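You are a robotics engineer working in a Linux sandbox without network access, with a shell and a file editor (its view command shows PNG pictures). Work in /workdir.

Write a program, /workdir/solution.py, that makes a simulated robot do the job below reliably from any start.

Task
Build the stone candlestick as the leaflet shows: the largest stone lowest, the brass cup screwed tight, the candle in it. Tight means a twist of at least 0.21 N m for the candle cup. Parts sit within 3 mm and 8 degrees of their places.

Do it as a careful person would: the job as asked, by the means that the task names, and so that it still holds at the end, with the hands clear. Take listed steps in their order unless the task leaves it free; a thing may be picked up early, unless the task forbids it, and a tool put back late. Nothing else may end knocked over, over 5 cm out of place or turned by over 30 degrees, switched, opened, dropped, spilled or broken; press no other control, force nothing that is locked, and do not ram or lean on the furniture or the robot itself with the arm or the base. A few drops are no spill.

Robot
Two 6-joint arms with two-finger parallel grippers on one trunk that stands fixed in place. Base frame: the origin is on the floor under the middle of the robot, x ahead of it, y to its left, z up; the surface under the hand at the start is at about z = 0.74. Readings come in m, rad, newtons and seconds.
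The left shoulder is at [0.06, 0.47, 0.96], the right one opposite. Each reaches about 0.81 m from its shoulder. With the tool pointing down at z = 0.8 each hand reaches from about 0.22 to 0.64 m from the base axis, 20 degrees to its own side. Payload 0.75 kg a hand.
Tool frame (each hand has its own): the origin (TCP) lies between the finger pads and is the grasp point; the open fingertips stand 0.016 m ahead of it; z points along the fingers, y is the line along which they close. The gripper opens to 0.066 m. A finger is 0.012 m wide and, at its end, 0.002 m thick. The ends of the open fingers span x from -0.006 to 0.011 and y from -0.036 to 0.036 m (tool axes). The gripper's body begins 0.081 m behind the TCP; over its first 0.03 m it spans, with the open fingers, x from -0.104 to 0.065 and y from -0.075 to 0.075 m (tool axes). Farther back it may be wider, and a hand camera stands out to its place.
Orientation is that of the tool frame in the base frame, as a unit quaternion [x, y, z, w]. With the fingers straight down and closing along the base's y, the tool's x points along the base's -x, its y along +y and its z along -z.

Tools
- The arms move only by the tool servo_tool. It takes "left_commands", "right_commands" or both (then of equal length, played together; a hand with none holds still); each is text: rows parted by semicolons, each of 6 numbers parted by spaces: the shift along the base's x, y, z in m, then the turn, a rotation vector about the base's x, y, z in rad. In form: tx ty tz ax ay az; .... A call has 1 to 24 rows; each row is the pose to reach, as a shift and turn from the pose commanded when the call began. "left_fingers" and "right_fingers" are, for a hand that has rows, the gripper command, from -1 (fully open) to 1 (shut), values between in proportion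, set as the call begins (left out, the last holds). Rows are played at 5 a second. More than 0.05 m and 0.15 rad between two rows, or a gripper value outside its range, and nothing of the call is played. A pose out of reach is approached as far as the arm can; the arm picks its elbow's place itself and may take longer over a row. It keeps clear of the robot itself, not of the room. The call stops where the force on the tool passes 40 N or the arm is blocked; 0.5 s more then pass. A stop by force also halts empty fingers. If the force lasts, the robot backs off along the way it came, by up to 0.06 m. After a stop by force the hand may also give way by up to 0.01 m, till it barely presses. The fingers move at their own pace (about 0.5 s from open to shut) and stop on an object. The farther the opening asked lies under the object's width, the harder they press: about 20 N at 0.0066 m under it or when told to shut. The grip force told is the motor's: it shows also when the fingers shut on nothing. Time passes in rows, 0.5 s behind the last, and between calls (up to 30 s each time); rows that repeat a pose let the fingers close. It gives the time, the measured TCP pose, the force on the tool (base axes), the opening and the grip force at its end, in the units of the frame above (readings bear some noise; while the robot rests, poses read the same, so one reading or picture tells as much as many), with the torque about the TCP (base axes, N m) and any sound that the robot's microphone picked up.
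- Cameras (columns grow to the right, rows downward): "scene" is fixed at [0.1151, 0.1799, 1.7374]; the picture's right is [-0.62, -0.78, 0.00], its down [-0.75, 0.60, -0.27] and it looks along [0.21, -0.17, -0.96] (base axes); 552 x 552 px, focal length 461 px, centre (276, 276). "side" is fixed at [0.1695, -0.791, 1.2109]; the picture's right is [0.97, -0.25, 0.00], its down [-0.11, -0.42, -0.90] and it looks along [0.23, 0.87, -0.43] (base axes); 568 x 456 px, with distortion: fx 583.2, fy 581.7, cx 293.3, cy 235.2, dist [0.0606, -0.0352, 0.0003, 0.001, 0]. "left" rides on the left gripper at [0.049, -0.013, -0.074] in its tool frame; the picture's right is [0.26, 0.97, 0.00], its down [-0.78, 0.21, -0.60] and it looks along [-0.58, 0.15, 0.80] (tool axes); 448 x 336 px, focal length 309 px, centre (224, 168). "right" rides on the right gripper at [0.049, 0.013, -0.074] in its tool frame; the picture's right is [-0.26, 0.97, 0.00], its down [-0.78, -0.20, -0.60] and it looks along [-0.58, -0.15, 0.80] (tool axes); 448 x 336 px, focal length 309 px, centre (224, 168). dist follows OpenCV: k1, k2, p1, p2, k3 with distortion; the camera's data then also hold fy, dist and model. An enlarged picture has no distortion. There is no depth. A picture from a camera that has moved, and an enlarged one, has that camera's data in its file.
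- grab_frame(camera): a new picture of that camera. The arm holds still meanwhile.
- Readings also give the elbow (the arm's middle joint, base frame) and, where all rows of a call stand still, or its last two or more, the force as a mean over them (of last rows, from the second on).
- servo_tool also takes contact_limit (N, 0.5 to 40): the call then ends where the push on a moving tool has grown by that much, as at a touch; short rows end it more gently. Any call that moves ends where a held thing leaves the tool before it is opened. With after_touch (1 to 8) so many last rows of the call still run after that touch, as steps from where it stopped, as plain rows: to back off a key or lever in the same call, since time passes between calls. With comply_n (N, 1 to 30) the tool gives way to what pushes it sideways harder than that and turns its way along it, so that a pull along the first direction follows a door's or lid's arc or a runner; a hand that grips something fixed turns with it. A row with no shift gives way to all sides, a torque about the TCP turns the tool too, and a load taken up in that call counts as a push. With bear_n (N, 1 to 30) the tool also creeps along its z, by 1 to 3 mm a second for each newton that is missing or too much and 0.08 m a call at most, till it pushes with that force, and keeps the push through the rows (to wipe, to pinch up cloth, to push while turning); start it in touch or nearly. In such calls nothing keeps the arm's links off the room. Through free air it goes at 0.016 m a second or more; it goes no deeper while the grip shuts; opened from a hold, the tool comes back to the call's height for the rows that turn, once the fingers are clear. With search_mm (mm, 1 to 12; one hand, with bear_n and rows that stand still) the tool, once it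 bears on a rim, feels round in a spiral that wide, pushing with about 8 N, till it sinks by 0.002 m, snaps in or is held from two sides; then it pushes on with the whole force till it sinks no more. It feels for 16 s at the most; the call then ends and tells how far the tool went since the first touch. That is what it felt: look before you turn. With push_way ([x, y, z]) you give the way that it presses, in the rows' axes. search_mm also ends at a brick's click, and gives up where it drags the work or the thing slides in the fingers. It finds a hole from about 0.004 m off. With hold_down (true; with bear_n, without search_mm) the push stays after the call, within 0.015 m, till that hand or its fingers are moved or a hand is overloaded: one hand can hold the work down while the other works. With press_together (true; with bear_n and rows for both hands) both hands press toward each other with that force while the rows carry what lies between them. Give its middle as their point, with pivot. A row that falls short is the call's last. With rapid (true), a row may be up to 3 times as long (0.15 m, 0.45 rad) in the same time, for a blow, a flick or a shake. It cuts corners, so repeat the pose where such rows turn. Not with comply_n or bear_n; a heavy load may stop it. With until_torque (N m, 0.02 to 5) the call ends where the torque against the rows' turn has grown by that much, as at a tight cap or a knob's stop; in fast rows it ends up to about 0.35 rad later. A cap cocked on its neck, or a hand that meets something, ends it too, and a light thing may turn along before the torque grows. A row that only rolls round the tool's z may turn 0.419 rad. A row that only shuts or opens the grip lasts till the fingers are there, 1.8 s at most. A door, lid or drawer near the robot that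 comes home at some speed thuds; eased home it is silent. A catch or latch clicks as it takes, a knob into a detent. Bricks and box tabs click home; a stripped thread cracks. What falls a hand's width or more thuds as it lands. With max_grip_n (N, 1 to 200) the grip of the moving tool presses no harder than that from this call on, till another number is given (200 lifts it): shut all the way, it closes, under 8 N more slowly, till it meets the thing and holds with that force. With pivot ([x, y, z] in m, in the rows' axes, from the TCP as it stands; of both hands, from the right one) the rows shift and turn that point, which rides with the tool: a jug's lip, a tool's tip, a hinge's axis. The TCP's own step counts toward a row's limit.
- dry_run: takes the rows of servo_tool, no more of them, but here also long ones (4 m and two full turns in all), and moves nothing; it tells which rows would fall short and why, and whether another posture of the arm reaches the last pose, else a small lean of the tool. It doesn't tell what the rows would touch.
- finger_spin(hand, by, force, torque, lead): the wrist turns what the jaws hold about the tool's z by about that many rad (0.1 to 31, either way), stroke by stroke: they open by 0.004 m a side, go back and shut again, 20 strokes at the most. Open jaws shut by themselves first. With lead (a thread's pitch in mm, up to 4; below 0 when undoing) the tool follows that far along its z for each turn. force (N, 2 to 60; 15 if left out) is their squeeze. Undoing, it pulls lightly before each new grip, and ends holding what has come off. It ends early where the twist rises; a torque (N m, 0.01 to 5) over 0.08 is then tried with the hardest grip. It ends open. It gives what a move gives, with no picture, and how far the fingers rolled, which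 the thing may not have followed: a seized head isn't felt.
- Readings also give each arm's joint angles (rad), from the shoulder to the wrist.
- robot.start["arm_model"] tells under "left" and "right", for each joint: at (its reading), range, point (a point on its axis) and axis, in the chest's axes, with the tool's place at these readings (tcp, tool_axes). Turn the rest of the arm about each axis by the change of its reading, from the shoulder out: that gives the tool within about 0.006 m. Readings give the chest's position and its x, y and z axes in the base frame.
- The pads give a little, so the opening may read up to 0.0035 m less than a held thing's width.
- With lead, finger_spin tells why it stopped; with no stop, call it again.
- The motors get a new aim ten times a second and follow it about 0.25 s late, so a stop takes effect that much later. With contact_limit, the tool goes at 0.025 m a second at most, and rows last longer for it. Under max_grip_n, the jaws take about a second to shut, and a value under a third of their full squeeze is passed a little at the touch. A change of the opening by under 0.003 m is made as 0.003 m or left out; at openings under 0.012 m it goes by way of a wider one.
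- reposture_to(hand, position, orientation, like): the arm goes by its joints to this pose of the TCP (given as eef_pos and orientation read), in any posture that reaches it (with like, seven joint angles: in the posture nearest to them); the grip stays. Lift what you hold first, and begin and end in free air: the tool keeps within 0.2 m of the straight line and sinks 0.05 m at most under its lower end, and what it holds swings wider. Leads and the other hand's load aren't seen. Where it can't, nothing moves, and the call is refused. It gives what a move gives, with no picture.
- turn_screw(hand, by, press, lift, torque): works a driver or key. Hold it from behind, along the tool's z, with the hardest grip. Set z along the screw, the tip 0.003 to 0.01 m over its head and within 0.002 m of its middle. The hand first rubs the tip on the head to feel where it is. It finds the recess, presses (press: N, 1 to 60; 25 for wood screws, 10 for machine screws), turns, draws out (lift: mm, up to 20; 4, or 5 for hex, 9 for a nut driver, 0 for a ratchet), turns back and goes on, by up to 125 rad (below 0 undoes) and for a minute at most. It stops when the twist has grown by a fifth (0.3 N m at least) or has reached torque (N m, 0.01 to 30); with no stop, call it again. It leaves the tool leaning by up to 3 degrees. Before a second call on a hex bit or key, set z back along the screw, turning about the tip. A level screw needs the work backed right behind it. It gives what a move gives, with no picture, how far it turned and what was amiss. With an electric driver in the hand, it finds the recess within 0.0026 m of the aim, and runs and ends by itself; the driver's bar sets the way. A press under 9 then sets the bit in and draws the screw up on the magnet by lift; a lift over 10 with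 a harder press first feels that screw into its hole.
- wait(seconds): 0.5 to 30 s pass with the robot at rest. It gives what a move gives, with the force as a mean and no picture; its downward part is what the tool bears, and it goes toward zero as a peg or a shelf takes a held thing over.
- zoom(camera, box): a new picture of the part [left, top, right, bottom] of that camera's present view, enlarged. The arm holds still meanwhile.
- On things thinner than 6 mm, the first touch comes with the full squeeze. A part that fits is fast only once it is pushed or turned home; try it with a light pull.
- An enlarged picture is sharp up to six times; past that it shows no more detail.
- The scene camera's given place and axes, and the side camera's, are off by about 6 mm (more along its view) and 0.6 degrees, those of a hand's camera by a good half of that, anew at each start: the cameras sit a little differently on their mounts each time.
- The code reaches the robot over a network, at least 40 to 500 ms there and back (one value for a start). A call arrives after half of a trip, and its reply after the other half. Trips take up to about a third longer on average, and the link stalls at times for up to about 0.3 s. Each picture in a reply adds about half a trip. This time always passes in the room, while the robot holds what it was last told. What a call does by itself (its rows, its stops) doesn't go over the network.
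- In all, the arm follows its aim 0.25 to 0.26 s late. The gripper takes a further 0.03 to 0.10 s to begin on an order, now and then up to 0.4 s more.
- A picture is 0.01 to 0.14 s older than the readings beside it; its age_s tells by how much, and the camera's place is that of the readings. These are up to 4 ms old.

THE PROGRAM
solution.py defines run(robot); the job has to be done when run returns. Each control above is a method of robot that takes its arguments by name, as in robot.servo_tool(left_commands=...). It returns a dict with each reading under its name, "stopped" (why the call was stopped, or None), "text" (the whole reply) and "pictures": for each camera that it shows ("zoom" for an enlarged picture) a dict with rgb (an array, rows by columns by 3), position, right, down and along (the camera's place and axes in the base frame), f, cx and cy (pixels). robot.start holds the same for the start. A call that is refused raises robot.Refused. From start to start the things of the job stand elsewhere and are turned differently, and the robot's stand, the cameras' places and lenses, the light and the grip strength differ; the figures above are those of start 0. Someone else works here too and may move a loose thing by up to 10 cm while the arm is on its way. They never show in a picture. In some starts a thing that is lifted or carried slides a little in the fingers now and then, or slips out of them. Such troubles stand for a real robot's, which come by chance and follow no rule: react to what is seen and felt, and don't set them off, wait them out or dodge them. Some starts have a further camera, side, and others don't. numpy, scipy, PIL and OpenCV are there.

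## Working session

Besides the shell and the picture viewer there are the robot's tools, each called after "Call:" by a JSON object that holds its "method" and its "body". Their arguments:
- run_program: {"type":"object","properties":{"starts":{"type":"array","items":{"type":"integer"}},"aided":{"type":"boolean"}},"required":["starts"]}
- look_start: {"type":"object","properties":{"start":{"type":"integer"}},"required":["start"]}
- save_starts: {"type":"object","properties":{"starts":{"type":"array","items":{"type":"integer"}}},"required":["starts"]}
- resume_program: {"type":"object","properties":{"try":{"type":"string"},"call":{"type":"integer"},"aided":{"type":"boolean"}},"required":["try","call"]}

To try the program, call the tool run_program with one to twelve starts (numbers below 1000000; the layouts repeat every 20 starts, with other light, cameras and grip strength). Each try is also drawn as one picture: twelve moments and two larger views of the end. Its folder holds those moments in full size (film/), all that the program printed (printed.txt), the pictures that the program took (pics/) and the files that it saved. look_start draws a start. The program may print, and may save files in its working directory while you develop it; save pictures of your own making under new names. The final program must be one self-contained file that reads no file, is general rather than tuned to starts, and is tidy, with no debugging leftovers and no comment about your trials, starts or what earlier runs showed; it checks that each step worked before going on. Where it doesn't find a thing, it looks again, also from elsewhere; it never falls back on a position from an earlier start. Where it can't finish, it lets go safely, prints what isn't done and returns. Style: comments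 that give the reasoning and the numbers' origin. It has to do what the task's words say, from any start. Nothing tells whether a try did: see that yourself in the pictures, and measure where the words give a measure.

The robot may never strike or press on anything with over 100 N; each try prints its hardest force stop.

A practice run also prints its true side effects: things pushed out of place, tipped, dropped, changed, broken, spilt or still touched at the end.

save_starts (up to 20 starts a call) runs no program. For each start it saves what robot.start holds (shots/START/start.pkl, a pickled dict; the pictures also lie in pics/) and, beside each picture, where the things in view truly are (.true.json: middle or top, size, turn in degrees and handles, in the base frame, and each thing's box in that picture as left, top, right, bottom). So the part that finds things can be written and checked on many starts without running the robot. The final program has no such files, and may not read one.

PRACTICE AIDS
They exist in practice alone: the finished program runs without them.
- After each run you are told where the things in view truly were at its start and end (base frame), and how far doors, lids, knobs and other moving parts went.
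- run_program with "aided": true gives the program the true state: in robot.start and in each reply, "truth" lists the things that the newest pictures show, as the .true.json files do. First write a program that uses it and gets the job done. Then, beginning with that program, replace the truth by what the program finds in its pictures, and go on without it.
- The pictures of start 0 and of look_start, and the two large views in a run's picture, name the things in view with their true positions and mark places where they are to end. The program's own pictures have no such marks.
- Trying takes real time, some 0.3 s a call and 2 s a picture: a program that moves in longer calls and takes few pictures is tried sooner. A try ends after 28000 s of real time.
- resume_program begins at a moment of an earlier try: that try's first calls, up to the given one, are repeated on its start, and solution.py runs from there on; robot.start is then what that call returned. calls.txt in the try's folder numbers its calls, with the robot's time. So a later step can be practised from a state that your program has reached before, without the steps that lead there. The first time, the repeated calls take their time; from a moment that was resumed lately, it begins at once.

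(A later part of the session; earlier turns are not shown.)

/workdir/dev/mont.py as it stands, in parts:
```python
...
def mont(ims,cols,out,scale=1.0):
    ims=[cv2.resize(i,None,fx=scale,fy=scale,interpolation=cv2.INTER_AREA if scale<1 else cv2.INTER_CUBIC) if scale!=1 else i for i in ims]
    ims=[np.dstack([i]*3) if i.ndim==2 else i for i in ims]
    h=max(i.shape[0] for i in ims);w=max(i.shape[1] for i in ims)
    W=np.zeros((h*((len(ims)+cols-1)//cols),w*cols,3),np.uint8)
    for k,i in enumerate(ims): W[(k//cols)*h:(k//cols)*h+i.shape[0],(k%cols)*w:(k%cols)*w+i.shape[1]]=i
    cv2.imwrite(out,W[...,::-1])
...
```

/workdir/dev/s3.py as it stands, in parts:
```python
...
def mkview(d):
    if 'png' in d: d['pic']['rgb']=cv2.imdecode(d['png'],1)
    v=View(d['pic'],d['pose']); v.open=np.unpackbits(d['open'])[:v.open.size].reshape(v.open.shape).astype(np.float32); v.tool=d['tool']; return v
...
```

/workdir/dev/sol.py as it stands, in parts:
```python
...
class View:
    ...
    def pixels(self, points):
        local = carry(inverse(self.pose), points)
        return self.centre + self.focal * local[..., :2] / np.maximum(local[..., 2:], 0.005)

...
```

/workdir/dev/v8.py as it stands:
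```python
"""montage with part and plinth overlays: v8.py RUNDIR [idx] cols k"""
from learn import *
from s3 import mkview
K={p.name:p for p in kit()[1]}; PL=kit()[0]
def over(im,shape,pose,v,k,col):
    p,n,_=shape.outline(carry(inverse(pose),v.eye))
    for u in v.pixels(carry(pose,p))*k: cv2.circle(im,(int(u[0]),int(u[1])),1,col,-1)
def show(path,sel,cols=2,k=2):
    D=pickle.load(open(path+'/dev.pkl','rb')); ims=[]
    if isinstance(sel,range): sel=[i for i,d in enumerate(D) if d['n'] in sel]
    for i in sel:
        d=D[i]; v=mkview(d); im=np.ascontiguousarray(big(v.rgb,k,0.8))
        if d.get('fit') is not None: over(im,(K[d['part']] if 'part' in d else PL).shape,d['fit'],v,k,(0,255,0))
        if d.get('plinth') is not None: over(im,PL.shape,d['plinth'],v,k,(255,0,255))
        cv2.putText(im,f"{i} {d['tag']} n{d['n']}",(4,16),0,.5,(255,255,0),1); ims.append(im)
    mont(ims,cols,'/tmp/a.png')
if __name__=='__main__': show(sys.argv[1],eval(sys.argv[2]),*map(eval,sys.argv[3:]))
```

View /tmp/a.png

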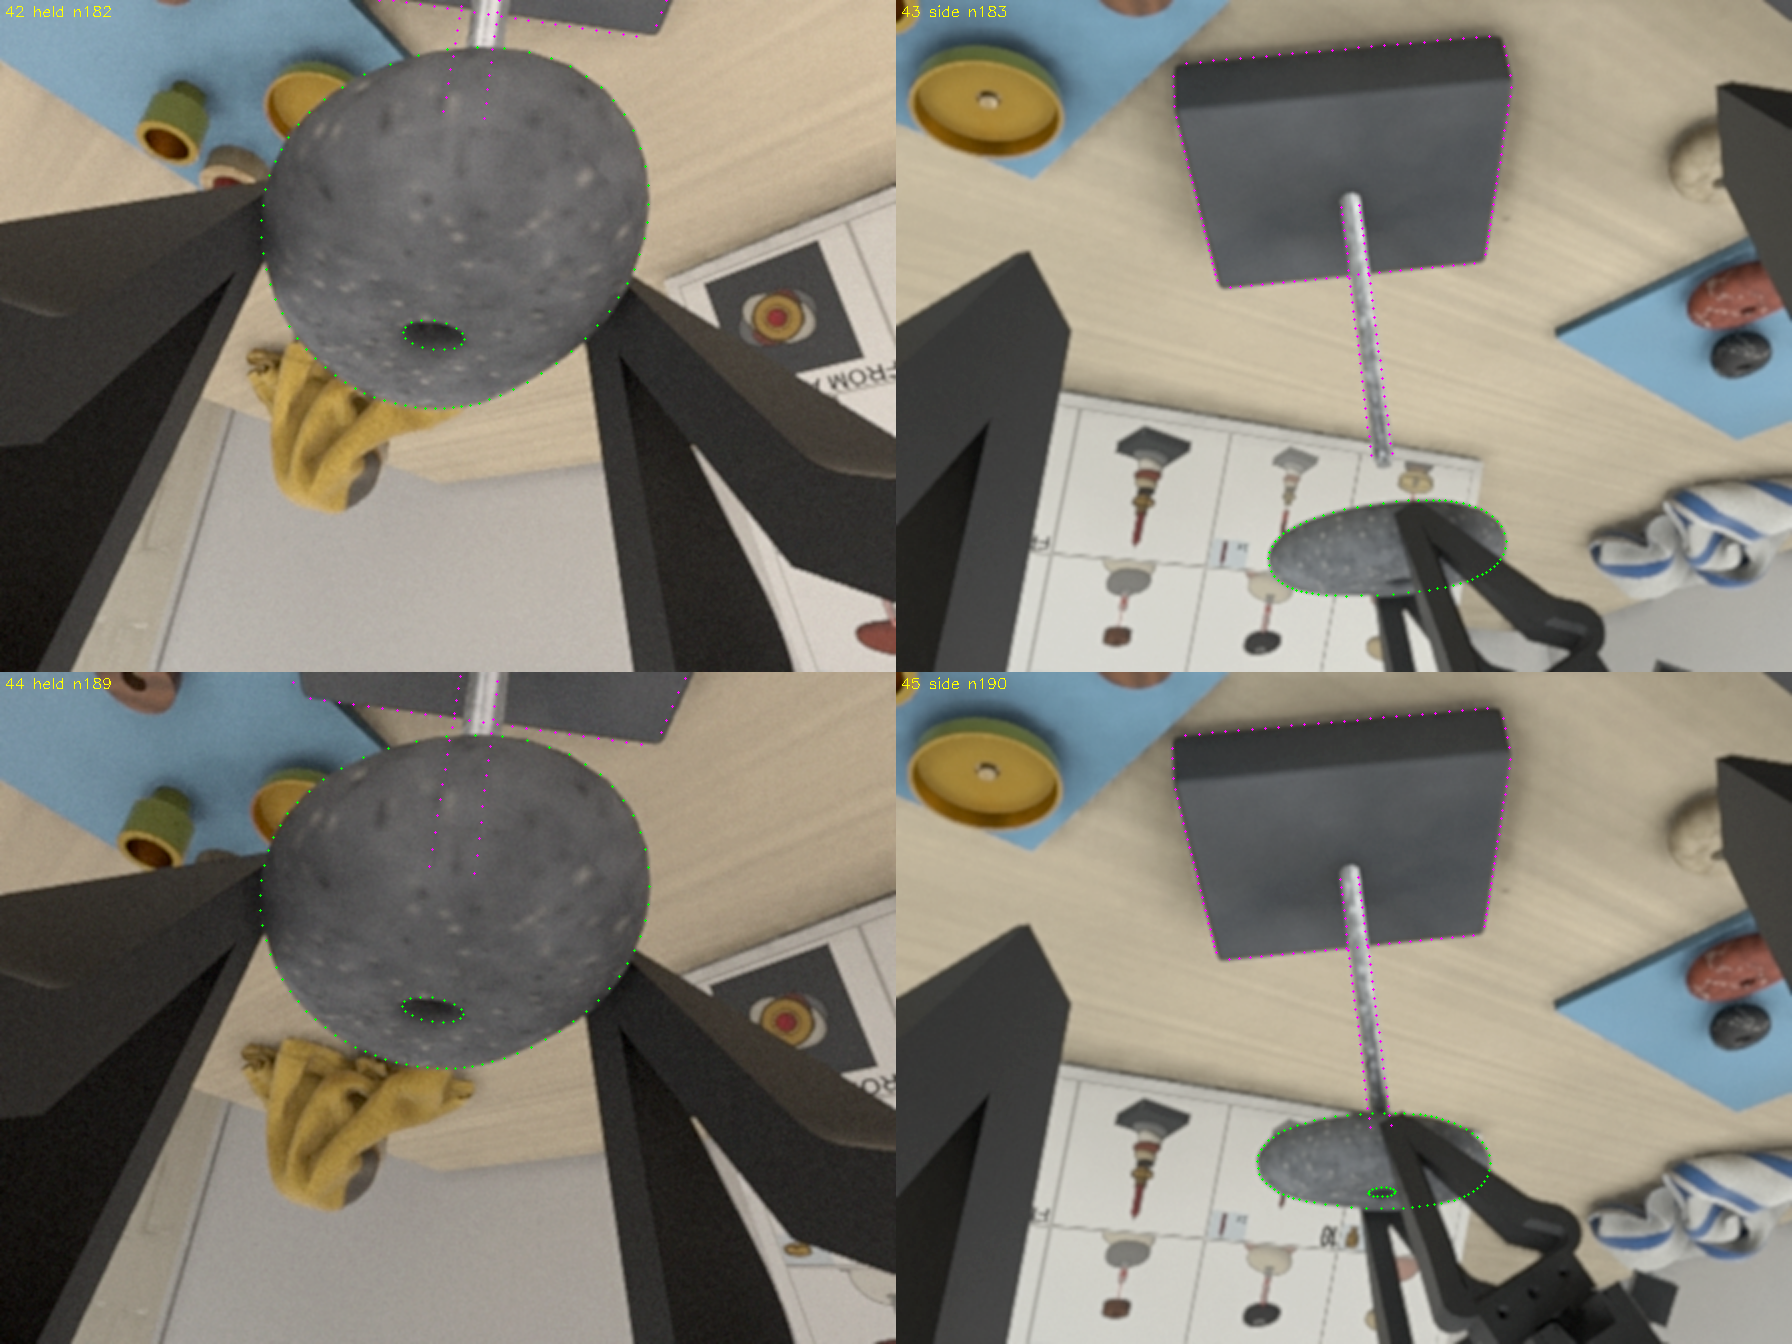

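```bash
cd /workdir && sed -n '/^166/,/^232/p' runs/019_start5/trace.txt | grep -E "land|started|sight" | cut -c1-120; echo; for s in 12 10; do echo == $s; grep -E "sight|started|truth|take|==|TROUBLE" runs/019_start$s/trace.txt | cut -c1-130 | head -48; done
```

```text
167    land [1.9 1.8 0.2]
169   sight 0.98 [0.1 -0.1 0. ] mm [0.2 0.1 -0.1] deg foot [2.8 1.6 14.3] lean 0.2
170    land [-1.6 0.4 0.1]
171    land [0.6 -0.1 1.2]
172    land [-0.6 0.7 -3. ]
173    land [-1.3 -0.5 0.4]
175   started [1.2 -3.6 -0.3] hand 914.5
180    land [3.2 -2.2 18.6]
181    land [-0.6 0.7 7.9]
183   sight 0.98 [0.1 -0.2 0.1] mm [0.1 0.1 -0. ] deg foot [-0. 0.2 21.8] lean 0.7
184    land [-3. -1.2 6.5]
185    land [1.8 0.7 1.8]
186    land [-1.1 0. -2.8]
187    land [0.2 0.1 1.1]
189   started [1.1 -0.7 -1.3] hand 913.3
194    land [-1. -5.3 25.9]
195    land [1.4 -0.8 13.1]
197   sight 0.98 [0.1 -0.7 0.2] mm [-0.1 -0. -0. ] deg foot [1.9 -1.6 27.1] lean 1.6
198    land [0.3 0.9 0.6]
199    land [-0.4 -0.9 -0.6]
200    land [-0.4 1. -1.8]
201    land [0.4 0.8 -0.8]
203   started [1.1 0. -1.7] hand 912.5
208    land [2.6 6.1 20.2]
209    land [-0.6 -0.4 -0.2]
211   sight 0.99 [-0.1 -0. -0.2] mm [0.1 0. -0. ] deg foot [-0.1 -0.7 13.5] lean 0.6
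212    land [-3.2 2. -5.2]
213    land [-1.9 -1.6 0.7]
214    land [2.7 0.3 2.1]
215    land [-0.2 -1. 2.6]
217   started [1.5 -0.2 -1.2] hand 913.1
222    land [1.3 1.9 15.4]
223    land [-0.7 -0.4 13. ]
225   sight 0.97 [-0. 0. -0.] mm [0.1 0. -0. ] deg foot [0.1 -1.2 26.6] lean 1.0
226    land [-1. 0.2 1.3]
227    land [0.5 0.3 -0. ]
229   started [0.7 -4. 0. ] hand 914.2
234    land [2.3 1.7 17.3]
235    land [1.3 -1.8 13.4]
237   sight 0.98 [-0. -0.1 -0.1] mm [0. -0. 0.] deg foot [1.6 -1.3 25.9] lean 0.9
238    land [-2. 0.3 2. ]
239    land [0.1 0.5 0.6]
241   started [1.7 -1. -1. ] hand 913.2
260    land [-1. 1.1 -2.5]
275    land [-3.5 2.1 -0.3]
276    land [0.5 -1.1 -1.9]
277    land [1.6 1.6 2.5]
278    land [1.5 -1.8 1.5]
281    land [-0.2 0.9 0.7]
293    land [-1.6 -0.5 -0.1]
295   sight 0.96 [0. -0.3 -0.3] mm [0.3 0.2 -0.1] deg foot [-0.5 -0.5 13.3] lean 0.3
296    land [0.7 0.2 0. ]
297    land [-1. -0. -0.6]
298    land [0.4 1. -1.3]
299    land [0.6 0.3 0.5]
301   started [1.2 0. -1.7] hand 913.7
306    land [1.8 -0.3 12.8]
307    land [1.6 -0.6 13.8]
309   sight 0.98 [-0.1 -0.2 -0.1] mm [0.1 0.1 -0. ] deg foot [2.4 -1.5 27.5] lean 1.2
310    land [-0.6 -0.1 4.2]
311    land [-1.3 0.8 -0.8]
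312    land [0.4 -1. 0.1]
313    land [-1.8 -0.5 -2. ]
315   started [-0.4 -3.1 -0.1] hand 914.7
320    land [1.4 -2.1 19.8]
321    land [0.1 0.2 15.1]
323   sight 0.99 [0. -0.2 -0.2] mm [0.1 0.1 -0. ] deg foot [0.8 -0.4 28.7] lean 1.1
324    land [-1.6 0.6 -0.7]
325    land [0.3 -1.2 1.3]
326    land [-0.4 1.2 -3.8]
327    land [-0.2 0.5 -1.4]
329   started [1.5 -0.3 -1. ] hand 913.9
334    land [2.1 0.2 14.9]
335    land [0. -0.1 13.7]
337   sight 0.99 [0.1 -0.4 -0.4] mm [0.1 0.1 -0. ] deg foot [0.6 -1.1 27.3] lean 1.2
338    land [0.6 0.8 0.5]
339    land [-0.9 -0.2 -0.9]
340    land [-1.9 -1.5 -1.1]
341    land [0.3 1.3 -1.7]
343   started [1. 0.8 -2.2] hand 912.9
348    land [0.9 -0.7 16.2]
349    land [2.1 -1.9 16. ]
351   sight 0.97 [0.2 -0.4 -0.3] mm [0.1 0. -0. ] deg foot [3. -2.4 29.6] lean 1.3
352    land [-1.5 -0.1 -0.6]
353    land [-0.5 1.6 -2.8]
354    land [0. -1.4 2.9]
355    land [-0.4 0.7 -1.7]
357   started [0.6 -2.8 -0.5] hand 914.5
362    land [2.4 0.1 18.8]
363    land [0.8 -0.9 12.8]
365   sight 0.99 [0.1 -0.2 -0.2] mm [0.2 0.1 -0. ] deg foot [1.3 -1.4 26.4] lean 0.9
366    land [-0.4 2.1 -0.2]
367    land [-0.4 -2.2 1.6]
368    land [-1. 1.6 -3.9]
369    land [2. 0.7 2.6]
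371   started [3.6 -3.3 0. ] hand 914.8
390    land [-2.8 -0.6 -0.6]
406    land [-3. 3.2 -2. ]
407    land [-1.8 1. -2.2]
408    land [-0.8 -2.3 0.8]
409    land [1. -0. 0.3]
412    land [0.9 0.5 -0.5]
413    land [1.2 0.5 1.5]
414    land [-0.3 -0.3 0.6]
417    land [-1.6 0.7 -0.9]
418    land [1. -0.7 0.5]
419    land [0.6 0.8 -0.5]
420    land [-0.4 -0.8 0.4]
433    land [-1.4 -1.2 0.1]
435   sight 0.96 [-0. -0.1 0. ] mm [0.3 0.2 -0.1] deg foot [-0.5 -1.6 13.9] lean 0.4
436    land [-0.1 1.4 -0.3]
437    land [-2.1 -0.7 0.7]
438    land [-0.9 0.3 0.6]
439    land [0.9 0.5 -2. ]
441   started [1.7 0.4 -1.1] hand 913.4
446    land [-1.4 4. 11.8]
447    land [-0.6 -1.5 6.4]
449   sight 0.98 [-0.1 0. -0.3] mm [0.2 0.1 -0.1] deg foot [0.1 -2. 19.9] lean 0.6
450    land [-0.3 0.5 5.5]
451    land [-1.1 -0.5 0.3]
452    land [0.7 2. -1.9]
453    land [0.3 -2.6 2.8]
455   started [0.6 -4.2 -0.3] hand 913.9
460    land [2.3 1.5 16.2]
461    land [0.6 -1.1 15.2]
463   sight 0.97 [-0.1 0.1 -0.3] mm [0.1 0.1 -0. ] deg foot [1.8 -2. 28.4] lean 1.2
464    land [-3.1 0.6 0.4]
465    land [-0.7 -0.4 0. ]
466    land [1.5 0.8 1.2]
467    land [0.2 1.2 -1.8]
469   started [1.9 0.5 -1.3] hand 912.9
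474    land [3.1 0. 25.4]
475    land [-0.5 0.7 7.2]
477   sight 0.98 [-0.2 0.1 -0.4] mm [0.1 0. -0. ] deg foot [0. -0.1 20.3] lean 0.5
478    land [-1.4 1.7 0.2]
479    land [-0.4 -0.5 -1.2]
480    land [0.3 -0.2 0.1]
482   started [1.8 -3.1 -0.3] hand 913.7
487    land [-0.3 1.8 19.2]
488    land [0.7 -0.8 9.1]
490   sight 0.95 [0.1 -0.2 -0.4] mm [0.1 0.1 -0. ] deg foot [1.7 -1.3 22.7] lean 0.9
491    land [-1.1 0.7 0.7]
492    land [0. 0.2 -0.8]
494   started [0.2 -3. -0.2] hand 913.7
499    land [3.6 0.1 23.8]
500    land [-1.5 -0.9 8. ]
502   sight 0.95 [-0. -0. -0.4] mm [0. 0. -0.] deg foot [-0.8 -1.7 21.4] lean 0.9
503    land [0.2 1.9 0.7]
504    land [-0.5 -0.6 0.4]
505    land [-0.8 -1.8 0.3]
506    land [0.7 2.8 -5. ]
508   started [2.3 0.3 -2. ] hand 912.4
526    land [1. -1.3 0.4]
543    land [-0.8 2.2 0.2]
544    land [0.8 -1.1 0.5]
545    land [1.1 -0.8 2.1]
546    land [-1.7 1.1 -3.4]
558    land [0.4 -0.7 -0.1]
560   sight 0.98 [0.2 -0.2 -0. ] mm [0.2 0.2 -0. ] deg foot [0.9 -1. 13.7] lean 0.5
561    land [-1.5 -0.4 2.1]
562    land [-1.2 0.8 -4.3]
563    land [0.6 0.7 -1.5]
564    land [-0.3 -0.1 0.8]
566   started [1.4 -3.3 -0.2] hand 914.5
571    land [-0. -1.8 14.3]
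572    land [2. 0.1 12.6]
574   sight 0.99 [0.1 -0.2 0.2] mm [0.2 0.2 -0. ] deg foot [2.8 -0.6 26.6] lean 1.0
575    land [-1.5 0.9 3.8]
576    land [0.3 -0.7 0.6]
577    land [0.4 1.3 -2. ]
578    land [0.1 0.3 -2.4]
580   started [0.6 -0.3 -1. ] hand 913.5
585    land [1. -1.5 15.3]
586    land [0.4 -1. 13.9]
588   sight 0.99 [0. -0.2 0.1] mm [0.2 0.2 -0. ] deg foot [1.3 -1.7 27.9] lean 1.2
589    land [-0.8 1.5 2.7]
590    land [0.2 -0.8 -1. ]
591    land [-0.9 0.6 -2.2]
592    land [-0.6 0.1 -2.6]
594   started [0.7 0.2 -1.8] hand 912.6
599    land [2.3 0.4 15.9]
600    land [1. -1.5 18.2]
602   sight 0.98 [0.1 -0.2 0.1] mm [0.1 0.1 -0. ] deg foot [1.8 -2. 32.1] lean 1.2
603    land [-1. 0.6 0.5]
604    land [-0.8 -0. -0.9]
605    land [-0.3 1.7 -2.4]
606    land [0.5 -0.4 -0.6]
608   started [0.8 -0.9 -0.8] hand 913.6
613    land [1.1 -4.4 24.3]
614    land [-0.9 -2.9 15.4]
616   sight 0.97 [0.2 -0.7 0.2] mm [-0.1 -0. -0. ] deg foot [-0.5 -3.6 29.8] lean 1.5
617    land [0.6 0.4 -1.3]
618    land [-0.4 1.5 -6.7]
619    land [1.1 1. -0.7]
620    land [-1.5 -1.1 -1.6]
622   started [-0.9 -3.6 0.4] hand 914.3
626    land [1.4 -0.1 13. ]
627    land [0.6 -1.9 16.6]
629   sight 0.97 [0.1 -0.6 0.2] mm [-0.1 -0. -0. ] deg foot [1.7 -2.6 30.5] lean 1.6
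630    land [-1.5 -0. 1.6]
631    land [-0.1 0.7 0.9]
632    land [-0.5 -0.2 -3.5]
633    land [0.3 1.6 -0.8]
635   started [2.1 -0.8 -0.1] hand 913.9

== 12
9 == grey stone
110  take grey stone left cost 2.38 slant 27.0
134   sight 0.94 [1.1 0.7 2.9] mm [0.1 0.1 -0. ] deg foot [-1.8 -1.8 28.7] lean 0.9
134       truth [1. -2. 930.] tilt 1
140   started [2.9 -1.7 2.6] hand 914.0
141       truth [6. -2. 904.] tilt 0
148   sight 0.97 [1.1 0.7 3.1] mm [0.1 0.1 -0. ] deg foot [2. -0.1 27.5] lean 1.1
148       truth [5. 0. 929.] tilt 1
154   started [1.2 -2. 2.9] hand 914.0
155       truth [4. -2. 904.] tilt 1
162   sight 0.84 [1.1 0.6 2.9] mm [0.1 0.2 -0. ] deg foot [1.1 0.7 30.5] lean 0.7
162       truth [4. 1. 932.] tilt 1
166   started [2.1 -1.7 2.9] hand 914.0
167       truth [5. -2. 904.] tilt 1
174   sight 0.93 [0.9 0.4 3. ] mm [0. 0. -0.] deg foot [2. 0.6 33.2] lean 0.4
174       truth [5. 1. 935.] tilt 0
180   started [1.8 0.2 3.4] hand 916.2
181       truth [4. -1. 905.] tilt 5
188   sight 0.95 [1.1 0.4 2.8] mm [0.1 0.1 0. ] deg foot [0.9 0.5 18.9] lean 1.9
188       truth [4. 1. 920.] tilt 2
194   started [1.5 -1.2 3. ] hand 915.9
195       truth [4. -1. 904.] tilt 2
202   sight 0.96 [1.3 0.6 2.9] mm [0.1 0.1 -0. ] deg foot [1.4 0.7 28. ] lean 0.7
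202       truth [4. 1. 929.] tilt 1
205   started [1.4 -2.4 2.9] hand 915.6
206       truth [4. -3. 904.] tilt 2
209 TROUBLE the grey stone does not go on
235  take grey stone left cost 1.25 slant 26.0
255   sight 0.88 [1.6 0.4 2.9] mm [0.1 0.1 -0. ] deg foot [-1.1 -2.3 16.9] lean 0.3
255       truth [2. -2. 918.] tilt 1
259   started [-2.4 -0.9 -9.1] hand 901.5
266       truth [0. -1. 780.] tilt 0
266 == white stone
272  take white stone left cost 1.69 slant 17.0
295   sight 0.94 [1.2 0.3 3.4] mm [0.1 0.2 -0. ] deg foot [0.6 -0. 18. ] lean 0.3
295       truth [4. 3. 918.] tilt 1
301   started [1. -2. 3.2] hand 911.3
302       truth [4. 1. 903.] tilt 1
307   sight 0.92 [1.4 0.1 3.3] mm [0.1 0.2 -0. ] deg foot [2.3 0.3 17.1] lean 0.2
307       truth [6. 3. 917.] tilt 1
311   started [0.8 -1.6 3.1] hand 911.4
312       truth [4. 2. 903.] tilt 0
318   sight 0.95 [1.4 0.1 3.3] mm [0.1 0.2 -0. ] deg foot [0.4 1.6 17.6] lean 0.3
318       truth [3. 4. 918.] tilt 1
324   started [2.2 -0.7 3. ] hand 911.3
325       truth [5. 3. 903.] tilt 1
332   sight 0.91 [1.4 0.2 3.2] mm [0.1 0.2 -0. ] deg foot [1.5 0.9 19.6] lean 0.2
332       truth [5. 4. 920.] tilt 1
== 10
8 == grey stone
40  take grey stone left cost 0.61 slant 9.0
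70  take tan stone left cost 1.24 slant 0.0
182  take grey stone left cost 1.28 slant 26.0
201   sight 0.96 [0.2 -0.5 -0.6] mm [0.1 0.2 -0. ] deg foot [0.9 1.9 13.6] lean 0.5
201       truth [-1. 3. 918.] tilt 0
207   started [0.4 -3. -0.5] hand 913.9
208       truth [-1. -2. 904.] tilt 1
215   sight 0.99 [0.3 -0.4 -0.3] mm [0.1 0.2 -0. ] deg foot [1.7 -1.5 24.8] lean 3.7
215       truth [0. 0. 929.] tilt 4
219   started [0.5 -3.3 -0.5] hand 917.0
220       truth [-1. -2. 904.] tilt 2
227   sight 0.97 [0.2 -0.5 -0.5] mm [-0. 0.1 0. ] deg foot [-1. -2.1 23.1] lean 3.7
227       truth [-2. 0. 927.] tilt 4
232   started [0.9 -0.3 -2.4] hand 917.3
233       truth [0. 0. 903.] tilt 4
240   sight 0.99 [0.4 -0.7 -1.5] mm [0.1 0.1 -0.1] deg foot [-0.7 -1.8 19.5] lean 3.2
240       truth [-1. 0. 923.] tilt 3
246   started [-1.3 0.4 -1.6] hand 921.0
247       truth [-3. 2. 904.] tilt 0
253   sight 0.99 [0.4 -0.2 -0.2] mm [0. 0.1 -0. ] deg foot [-0.7 -1.3 24.2] lean 1.0
253       truth [-2. 0. 929.] tilt 1
259   started [0.9 0.1 -2. ] hand 919.4
260       truth [0. 1. 902.] tilt 1
267   sight 0.99 [0.2 -0.3 -0.3] mm [0. 0.2 0. ] deg foot [0.1 -0.5 25.8] lean 1.1
267       truth [-1. 1. 930.] tilt 1
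270   started [0.4 -0.8 -1.3] hand 919.5
271       truth [0. -1. 903.] tilt 4
274 TROUBLE the grey stone does not go on
301  take grey stone left cost 1.46 slant 26.0
318 TROUBLE the grey stone has turned too far in the fingers
345  take grey stone left cost 1.57 slant 26.0
367   sight 0.98 [0.6 -0.4 -0.3] mm [-0. 0.1 -0. ] deg foot [-0.9 0.1 14.4] lean 0.7
367       truth [-2. 1. 919.] tilt 0
371   started [0.7 -0.5 -1.7] hand 910.0
372       truth [0. 0. 903.] tilt 4
379   sight 0.99 [0.5 -0.6 -0.5] mm [-0. 0. -0.] deg foot [-1.6 -2.5 24.8] lean 0.5
379       truth [-2. -1. 929.] tilt 1
384   started [-0.5 0.2 -7.2] hand 904.7
391       truth [-1. 2. 780.] tilt 0
391 == white stone
397  take white stone left cost 1.28 slant 17.0
418   sight 0.95 [0.5 -0.6 -0.8] mm [0.2 0.1 -0.1] deg foot [2.4 1.1 13.3] lean 0.3
418       truth [1. -1. 917.] tilt 1
424   started [-0.3 -2. -0.9] hand 911.7
425       truth [-1. -5. 903.] tilt 6
430   sight 0.99 [0.7 -0.8 -0.5] mm [0.2 0.1 -0.1] deg foot [0.8 -1.5 12.6] lean 0.5
430       truth [0. -3. 916.] tilt 1
```

```bash
cd /workdir && for s in 2 8; do echo == $s; sed -n '/== cup/,$p' runs/019_start$s/trace.txt | grep -v land | cut -c1-140 | head -52; done; grep -l search_mm dev/*.py
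```

```text
== 2
630 == cup
637   examine cup [0.96 0.94] [-6.3 -8.5 -0.8] mm [0.1 -0.1 -0. ] deg at [385.6 -260.6 764.2] lean 0.0
637  take cup right cost 1.37 slant 0.0
640   near [0.96 0.94 0.86] [0. -0. -0.1] mm [-0. 0.1 0. ] deg
645   near [0.96 0.94 0.85] [-0. -0. 0.] mm [-0.1 -0. -0. ] deg
645   waist in tool [1. -0.8 9.5]
649   in hand 0.94 [0.3 0.2 -0.6] mm [0.5 -0.3 -0. ] deg gap 27.6
655   in hand 0.92 [0.1 0. -0.3] mm [-0. -0.2 -0. ] deg gap 27.6
657   in hand 0.9 [-0. 0.1 0. ] mm [-0.3 -0. -0. ] deg gap 27.6
658   watch 0.97 [-0.1 0.1 -0.1] mm [0.1 -0. -0. ] deg
658   sight 0.77 [0.8 1. -0.8] mm [-0. 0.1 -0. ] deg foot [-1.6 1.4 16.7] lean 0.2
658       truth [-2. 2. 926.] tilt 1
664   in hand 0.92 [0. -0.1 0.1] mm [0.8 0. 0. ] deg gap 27.6
664   started [0.2 0.2 -3.2] hand 921.4
665    roll 0.0 z 920.6 T [0.1, 0.13, 0.12] F [-0.5, -1.3, 3.2] gap 27.3
666    roll 2.39 z 919.6 T [-0.27, 0.33, -0.04] F [6.1, 8.6, 12.3] gap 27.3
668   watch 0.97 [-0. -0. -0.1] mm [0.1 -0. -0. ] deg
668   on rod cup 0.83 0.37 [-0.4 -0.5 3.2] mm [3.6 2.3 -2. ] deg
668       truth [0. 0. 905.] tilt 0
672    roll -0.01 z 916.6 T [0.41, -0.28, 0.08] F [-5.4, -9.5, 0.1] gap 27.9
673    roll 2.4 z 915.3 T [-0.12, 0.21, 0.07] F [2.1, -3.8, 7.7] gap 27.9
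675   watch 0.97 [1.3 -7.5 -0.1] mm [0.1 -0.1 -7.4] deg
675   on rod cup 0.81 0.31 [-0.3 -0.5 2.4] mm [2.9 2.2 0.1] deg
675       truth [0. 0. 904.] tilt 0
679    roll -0.01 z 911.4 T [0.57, 0.14, 0.13] F [-9.5, -21.2, -0.7] gap 27.9
680    roll 2.39 z 912.4 T [0.24, -0.13, 0.09] F [-12.4, -24.2, -0.3] gap 27.9
682   watch 0.97 [-1.7 -1. -0.1] mm [0.1 -0.1 -1.6] deg
682   on rod cup 0.8 0.26 [-0.4 -0.4 1.6] mm [2.7 2.4 -0.4] deg
682       truth [0. 0. 903.] tilt 0
686    roll -0.03 z 910.2 T [0.37, -0.01, 0.1] F [-13.0, -23.8, -2.3] gap 27.9
687    roll 2.37 z 910.7 T [-0.06, 0.82, 0.03] F [-8.3, -17.8, 0.2] gap 29.1
689   watch 0.97 [5.6 5.1 -0.1] mm [0.1 -0.1 5.4] deg
689   on rod cup 0.75 0.25 [-0.4 -0.3 0.3] mm [2.9 2.5 -0.4] deg
689       truth [0. 0. 902.] tilt 0
693    roll 0.4 z 903.0 T [0.78, 0.14, 0.11] F [-4.1, -9.7, -2.8] gap 26.7
694    roll 0.84 z 904.6 T [0.95, 0.58, 0.13] F [1.1, -0.6, 0.6] gap 28.5
696   watch 0.96 [-6. -3.7 -0.1] mm [0.1 -0.1 -1.1] deg
696   on rod cup 0.69 0.24 [-0.3 -0.2 0.2] mm [2.1 1.1 0.2] deg
696       truth [0. 0. 902.] tilt 0
700    roll 0.41 z 902.4 T [0.73, 0.36, 0.1] F [-9.5, -16.3, -4.4] gap 26.1
701    roll 1.65 z 905.2 T [0.66, 0.03, 0.21] F [1.6, 8.9, 0.1] gap 30.9
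703   watch 0.97 [-4.2 -6.3 -0.1] mm [0.1 -0.1 -3. ] deg
703   on rod cup 0.74 0.31 [-0.4 -0.4 -0.5] mm [3.1 2. -0.4] deg
703       truth [0. 0. 901.] tilt 0
707   [stopped: stopped in row 15 (right hand): the torque grew by the amount asked; the commanded pose is now the measured one]
707    roll 0.23 z 900.9 T [0.39, -0.01, -0.06] F [-7.6, -15.7, -0.6] gap 25.8
709   watch 0.98 [0.5 -2.9 -0.1] mm [0.1 -0.1 -1.6] deg
709   on rod cup 0.24 0.01 [-0.3 -0.2 5.7] mm [0.6 -1.1 0. ] deg
709       truth [0. 0. 901.] tilt 0
712   [stopped: stopped in row 11 (right hand): the torque grew by the amount asked; the commanded pose is now the measured one]
712    roll 0.12 z 901.1 T [1.22, -0.91, -0.09] F [-15.5, -23.7, -0.1] gap 25.5
714   watch 0.96 [-1.7 -0.8 -0.1] mm [0.1 -0.1 -1.1] deg
== 8
396 == cup
403   examine cup [0.92 0.92] [-1.8 0.1 -0.5] mm [0.1 0.1 0. ] deg at [345. -366.8 764.5] lean 0.0
403  take cup right cost 1.47 slant 0.0
406   near [0.91 0.91 0.86] [0. -0.1 -0.1] mm [-0.1 0.2 0. ] deg
410   near [0.92 0.92 0.88] [0. 0.2 -0. ] mm [0. -0. -0.] deg
410   waist in tool [-0.5 0.1 8.1]
414   in hand 0.93 [-0.1 -0. -0.5] mm [0.1 -0.3 0. ] deg gap 27.9
420   in hand 0.92 [0.1 0. -0.3] mm [0.1 -0.1 0. ] deg gap 27.9
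422   in hand 0.93 [-0. 0. 0.] mm [-0. -0.1 -0. ] deg gap 27.9
423   watch 0.99 [-0.1 0. 0.1] mm [-0. -0.1 0. ] deg
423   sight 0.79 [0.7 0.3 0.7] mm [-0.1 0.2 0. ] deg foot [-1.3 1. 17.8] lean 0.5
423       truth [-1. 1. 926.] tilt 0
426   in hand 0.88 [-0. -0.1 0.1] mm [0.5 -0.9 0. ] deg gap 27.9
426   started [-0.4 0.5 -2. ] hand 919.7
427    roll -0.02 z 920.7 T [0.42, -0.05, 0.03] F [-17.4, -22.6, -16.4] gap 28.1
428    roll 2.39 z 921.8 T [0.45, -0.4, 0.06] F [-19.0, -22.0, -15.2] gap 27.7
430   watch 0.99 [-2.6 -1.2 0.1] mm [-0. -0.1 1. ] deg
430   on rod cup 0.81 0.47 [-0. -0. 4.4] mm [2.6 3. 1.3] deg
430       truth [0. 0. 905.] tilt 0
434    roll 0.1 z 932.6 T [0.44, -0.02, 0.05] F [-5.8, -5.8, 0.1] gap 27.3
435    roll 1.21 z 932.7 T [0.83, -0.22, 0.13] F [-3.8, -0.3, 0.1] gap 27.5
437   watch 0.99 [0. -0.1 0.1] mm [-0. -0.1 -0. ] deg
437   on rod cup 0.81 0.54 [0.2 -0. 4. ] mm [2.6 2.2 0.5] deg
437       truth [0. 0. 904.] tilt 0
441    roll -0.12 z 929.8 T [0.25, -0.16, 0.07] F [-4.0, -13.0, 2.3] gap 0.0
442    roll 1.19 z 930.8 T [0.19, -0.12, 0.15] F [0.2, -6.2, 8.8] gap 0.0
444   watch 0.69 [2.8 -0.6 0.2] mm [0.1 -0.2 0.1] deg
444   on rod cup 0.45 0.29 [-0.6 -0.5 3.5] mm [1.9 0.7 -0.9] deg
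444       truth [5. 5. 909.] tilt 5
448    roll 0.62 z 926.7 T [-0.26, 0.31, 0.02] F [-1.1, 0.4, 7.7] gap 0.0
449    roll 1.98 z 923.8 T [-0.13, 0.26, 0.03] F [-0.8, 1.5, 5.6] gap 0.0
451   watch 0.72 [2.1 -0.7 0.2] mm [0.1 -0.2 1. ] deg
451   on rod cup 0.56 0.32 [0.6 0.5 7.7] mm [1.1 -2.1 -2.5] deg
451       truth [6. 4. 908.] tilt 5
455    roll 1.32 z 919.3 T [0.09, -0.12, 0.05] F [-1.7, -1.0, 0.9] gap 0.0
457   watch 0.57 [5.1 -0.7 0.2] mm [0. -0.1 3.4] deg
457   on rod cup 0.48 0.31 [-0.1 0. -0.3] mm [-1.7 -0.7 -0.4] deg
457       truth [5. 4. 908.] tilt 4
461    roll -0.43 z 921.9 T [0.17, -0.2, 0.04] F [-2.5, -3.2, 1.3] gap 0.0
462    roll 1.34 z 913.0 T [-0.15, 0.02, -0.04] F [2.1, 3.3, -0.3] gap 0.0
464   watch 0.6 [-0.2 0.2 0.2] mm [0. -0.2 0.2] deg
464   on rod cup 0.46 0.3 [-0.9 -0.8 0.5] mm [-1.1 0.6 0.4] deg
464       truth [5. 4. 907.] tilt 4
468    roll 0.51 z 919.0 T [-0.2, 0.27, -0.02] F [2.8, 3.6, 3.2] gap 0.0
469    roll 2.25 z 913.1 T [0.34, -0.12, 0.1] F [-8.4, -13.1, -3.5] gap 0.0
471   watch 0.83 [0.9 -1.5 0.2] mm [-0.2 0.2 0.9] deg
471   on rod cup 0.81 0.56 [2.2 2. 4.1] mm [1.9 3.5 0. ] deg
471       truth [2. 1. 905.] tilt 1
475    roll 2.39 z 915.6 T [-0.25, 0.13, -0.05] F [3.9, 5.5, 2.4] gap 0.0
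477   watch 0.99 [-1.1 0.7 0.1] mm [-0.1 -0.1 -0.2] deg
477   on rod cup 0.83 0.55 [0.1 -0.1 3. ] mm [1.9 1.3 -0. ] deg
477       truth [0. 0. 903.] tilt 0
```

```bash
cd /workdir && for s in 4 6 10; do echo == $s; sed -n '/== cup/,$p' runs/019_start$s/trace.txt | grep -E "roll|started|truth|stopped|TROUB|watch" | cut -c1-110 | head -26; done; sed -n '425,436p' runs/019_start8/calls.txt | cut -c1-420
```

```text
== 4
402   watch 0.96 [-0.6 1.2 -0.1] mm [-0. 0.2 -0. ] deg
402       truth [-2. -2. 923.] tilt 0
406   started [0.1 -1.2 -0.4] hand 922.9
407    roll -0.01 z 923.0 T [0.21, -0.26, 0.03] F [-11.8, -16.1, -2.9] gap 27.2
408    roll 2.4 z 923.7 T [0.23, -0.2, 0.07] F [-13.4, -17.4, -4.3] gap 27.2
410   watch 0.97 [-0.6 1.1 -0.1] mm [-0. 0.2 0. ] deg
410       truth [-2. -268. 763.] tilt 90
414    roll -0.0 z 922.3 T [-0.28, 0.11, 0.02] F [1.8, 4.2, 3.9] gap 0.0
415    roll 2.39 z 920.6 T [-0.25, 0.12, -0.01] F [4.1, 6.5, 3.5] gap 0.0
417   watch 0.97 [-0.5 1.2 -0.1] mm [-0. 0.2 0. ] deg
417       truth [-5. -268. 763.] tilt 90
421    roll -0.0 z 920.5 T [0.2, -0.22, 0.0] F [-13.9, -18.5, -3.3] gap 0.0
422    roll 2.39 z 920.3 T [0.28, -0.17, 0.03] F [-10.3, -13.6, -0.6] gap 0.0
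424   watch 0.97 [-0.6 1.2 -0.1] mm [-0. 0.2 0. ] deg
424       truth [-5. -268. 763.] tilt 90
428    roll 0.19 z 910.6 T [0.25, -0.08, 0.04] F [-0.7, -3.1, -1.6] gap 0.0
429    roll 1.25 z 916.9 T [0.31, -0.15, 0.06] F [-3.6, -7.0, 0.7] gap 0.0
431   watch 0.97 [-0.7 1.2 -0.1] mm [-0. 0.2 -0. ] deg
431       truth [-5. -268. 763.] tilt 90
435    roll 0.45 z 903.6 T [-0.17, 0.23, 0.02] F [2.6, 4.1, -2.1] gap 2.6
436    roll 0.77 z 915.6 T [0.33, -0.06, 0.05] F [-2.3, -4.5, 0.2] gap 2.6
438   watch 0.97 [-0.7 1.3 -0.1] mm [-0. 0.2 0. ] deg
438       truth [-5. -268. 763.] tilt 90
442    roll 0.05 z 913.4 T [0.17, 0.0, 0.06] F [-2.8, -4.9, 0.8] gap 0.0
443    roll 1.44 z 905.7 T [0.24, -0.18, 0.04] F [-3.3, -3.9, -1.8] gap 0.0
445   watch 0.97 [-0.6 1.2 -0.1] mm [-0. 0.2 0. ] deg
== 6
542   watch 0.99 [0.6 -0.2 -0. ] mm [-0. 0. 0.] deg
542       truth [3. -1. 929.] tilt 2
547   started [2.6 0.9 -0.1] hand 922.1
548    roll 0.03 z 922.5 T [0.15, -0.29, 0.05] F [-12.0, -16.7, 0.3] gap 27.3
549    roll 2.41 z 922.8 T [0.16, -0.17, 0.02] F [-13.1, -17.1, -0.3] gap 27.3
551   watch 0.99 [0.6 -0.2 -0. ] mm [0. 0. -0.] deg
551       truth [11. -13. 900.] tilt 62
555    roll -0.01 z 918.1 T [0.16, -0.22, 0.03] F [-13.4, -17.2, -2.8] gap 0.0
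556    roll 2.4 z 917.5 T [0.34, -0.15, 0.03] F [-14.7, -21.4, -4.3] gap 0.0
558   watch 0.99 [0.5 -0.2 -0.1] mm [-0. 0. -0.] deg
558       truth [-32. 2. 897.] tilt 77
562    roll -0.01 z 909.8 T [-0.32, 0.08, -0.04] F [5.7, 7.3, 1.1] gap 0.0
563    roll 1.32 z 915.9 T [-0.14, 0.24, 0.04] F [1.7, 2.0, 2.7] gap 0.0
565   watch 0.99 [0.6 -0.3 -0. ] mm [-0. 0. 0.] deg
565       truth [-326. -47. 154.] tilt 91
569    roll 0.36 z 914.6 T [0.17, -0.05, 0.06] F [0.7, -1.7, 1.6] gap 0.0
570    roll 2.13 z 913.0 T [0.24, -0.17, 0.02] F [-2.6, -4.5, 0.7] gap 0.0
572   watch 0.99 [0.5 -0.2 -0. ] mm [-0. 0. -0.] deg
572       truth [-326. -47. 154.] tilt 91
576    roll 2.38 z 911.6 T [0.32, -0.15, 0.08] F [-3.3, -5.3, 0.6] gap 0.0
578   watch 0.99 [0.5 -0.2 -0. ] mm [-0. 0. 0.] deg
578       truth [-326. -47. 154.] tilt 91
582    roll 2.32 z 907.7 T [-0.26, 0.13, 0.02] F [2.3, 2.7, 2.0] gap 0.0
584   watch 0.99 [0.5 -0.2 -0. ] mm [0. 0. -0.] deg
584       truth [-326. -47. 154.] tilt 91
588    roll 1.12 z 909.1 T [0.21, -0.16, 0.05] F [-0.9, -2.9, 2.4] gap 0.0
== 10
723   watch 0.98 [1. 1.1 -0. ] mm [-0. -0. 0.] deg
723       truth [-3. -1. 923.] tilt 0
728   started [0.8 -0.6 0.5] hand 922.4
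729   watch 0.98 [1. 1.1 -0. ] mm [-0. -0. 0.] deg
729       truth [1. -1. 909.] tilt 1
733   watch 0.98 [0.9 1. -0. ] mm [-0. -0. -0.] deg
733       truth [0. -2. 922.] tilt 1
737   started [1. -1.6 1. ] hand 922.6
738   watch 0.98 [1. 1.1 -0. ] mm [-0. -0. 0.] deg
738       truth [1. -2. 909.] tilt 0
744   watch 0.98 [0.9 0.9 -0. ] mm [-0. -0. -0.] deg
744       truth [-1. -3. 918.] tilt 1
749   started [1.1 -1.1 0.5] hand 922.3
750   watch 0.99 [1. 1.2 -0. ] mm [-0. -0. 0.] deg
750       truth [1. -2. 909.] tilt 0
755   watch 0.99 [0.9 0.9 -0. ] mm [-0. -0. -0.] deg
755       truth [0. -2. 927.] tilt 1
759   started [-0. 0.4 -2.7] hand 919.2
760    roll -0.01 z 919.2 T [0.21, 0.12, 0.08] F [-9.5, -12.3, -8.9] gap 27.5
761    roll 2.4 z 919.9 T [0.27, -0.22, 0.06] F [-8.4, -10.6, -6.3] gap 27.3
763   watch 0.98 [0.9 1. -0. ] mm [-0. -0. -0.1] deg
763       truth [0. 0. 905.] tilt 0
767    roll -0.01 z 924.6 T [0.37, 0.01, 0.06] F [-1.8, -3.2, -0.2] gap 27.3
768    roll 2.39 z 925.6 T [0.33, -0.47, 0.02] F [-11.7, -14.1, -0.4] gap 27.8
770   watch 0.98 [1. 0.3 -0. ] mm [-0. -0. -0.4] deg
770       truth [0. 0. 904.] tilt 0
425 745.8 s servo_tool
426 745.9 s grab_frame
427 750.3 s servo_tool
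428 754.6 s servo_tool
429 756.7 s servo_tool
430 756.8 s zoom
431 758.8 s servo_tool
432 760.4 s servo_tool
433 762.1 s servo_tool
434 764.6 s servo_tool
435 767.0 s servo_tool
436 768.7 s servo_tool
```

View /workdir/runs/019_start4/film.png

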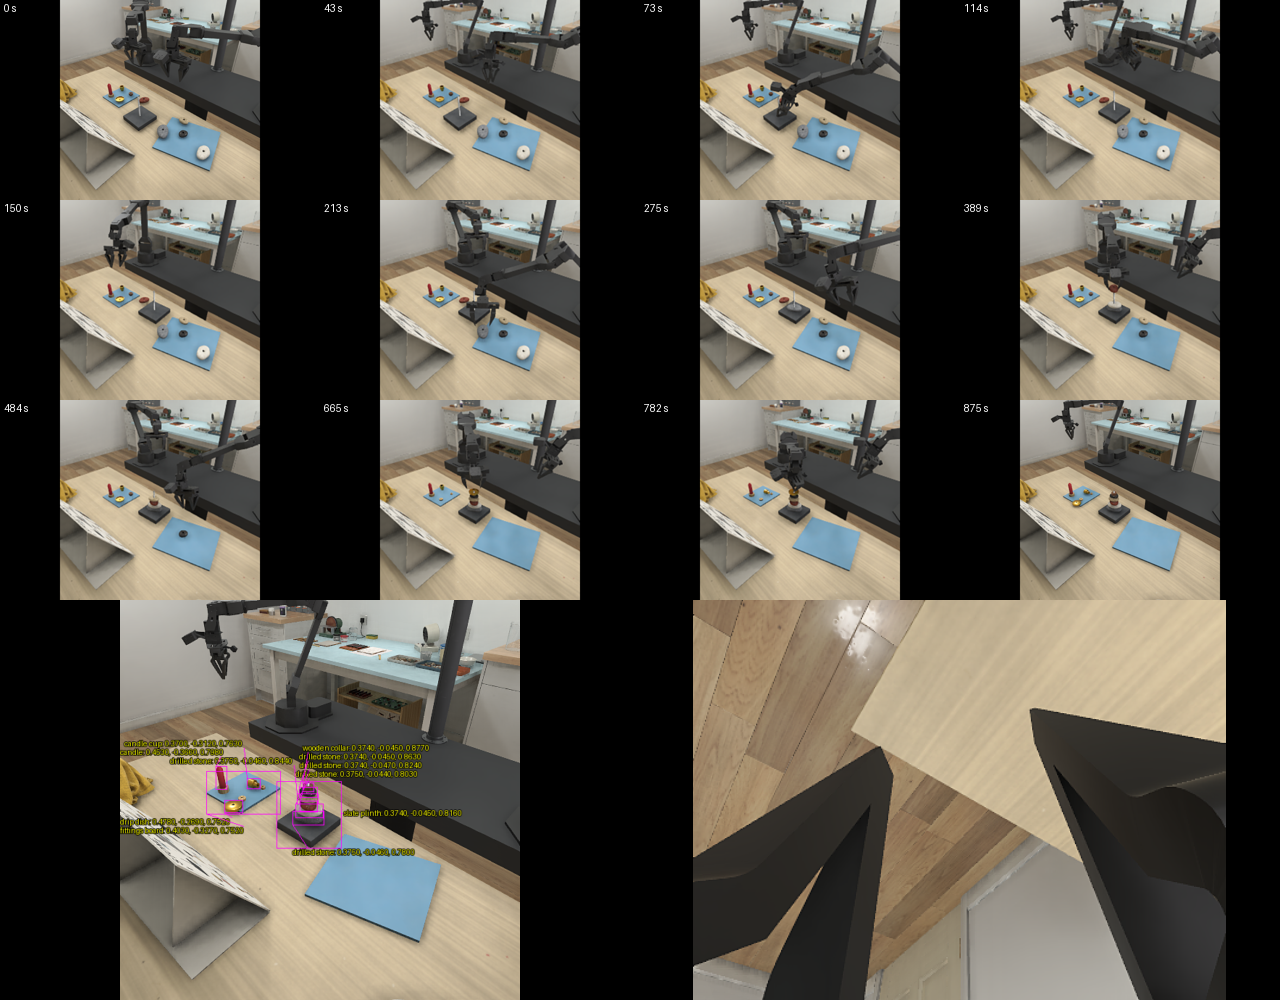

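```bash
cd /workdir
python3 - <<'E'
import sys; sys.path.insert(0,'dev')
from v8 import *
ims=[]
for s,ns in ((2,(658,668,703)),(8,(423,430)),(10,(723,))):
    D=pickle.load(open(f'runs/019_start{s}/dev.pkl','rb'))
    for d in D:
        if d['n'] in ns and d['tag'] in('side','placed'):
            v=mkview(d); k=6; im=np.ascontiguousarray(big(v.rgb,k,0.7)); over(im,K['cup'].shape,d['fit'],v,k,(0,255,0)); over(im,PL.shape,d['plinth'],v,k,(255,0,255))
            u=(v.pixels(d['fit'][:3,3])*k).astype(int); im=np.pad(im,((300,300),(300,300),(0,0)))[u[1]+50:u[1]+550,u[0]+50:u[0]+550]; ims.append(im); print(v.focal)
mont(ims,3,'/tmp/a.png')
E
```

```text
525.2
525.2
532.3
541.7
541.7
561.7
```

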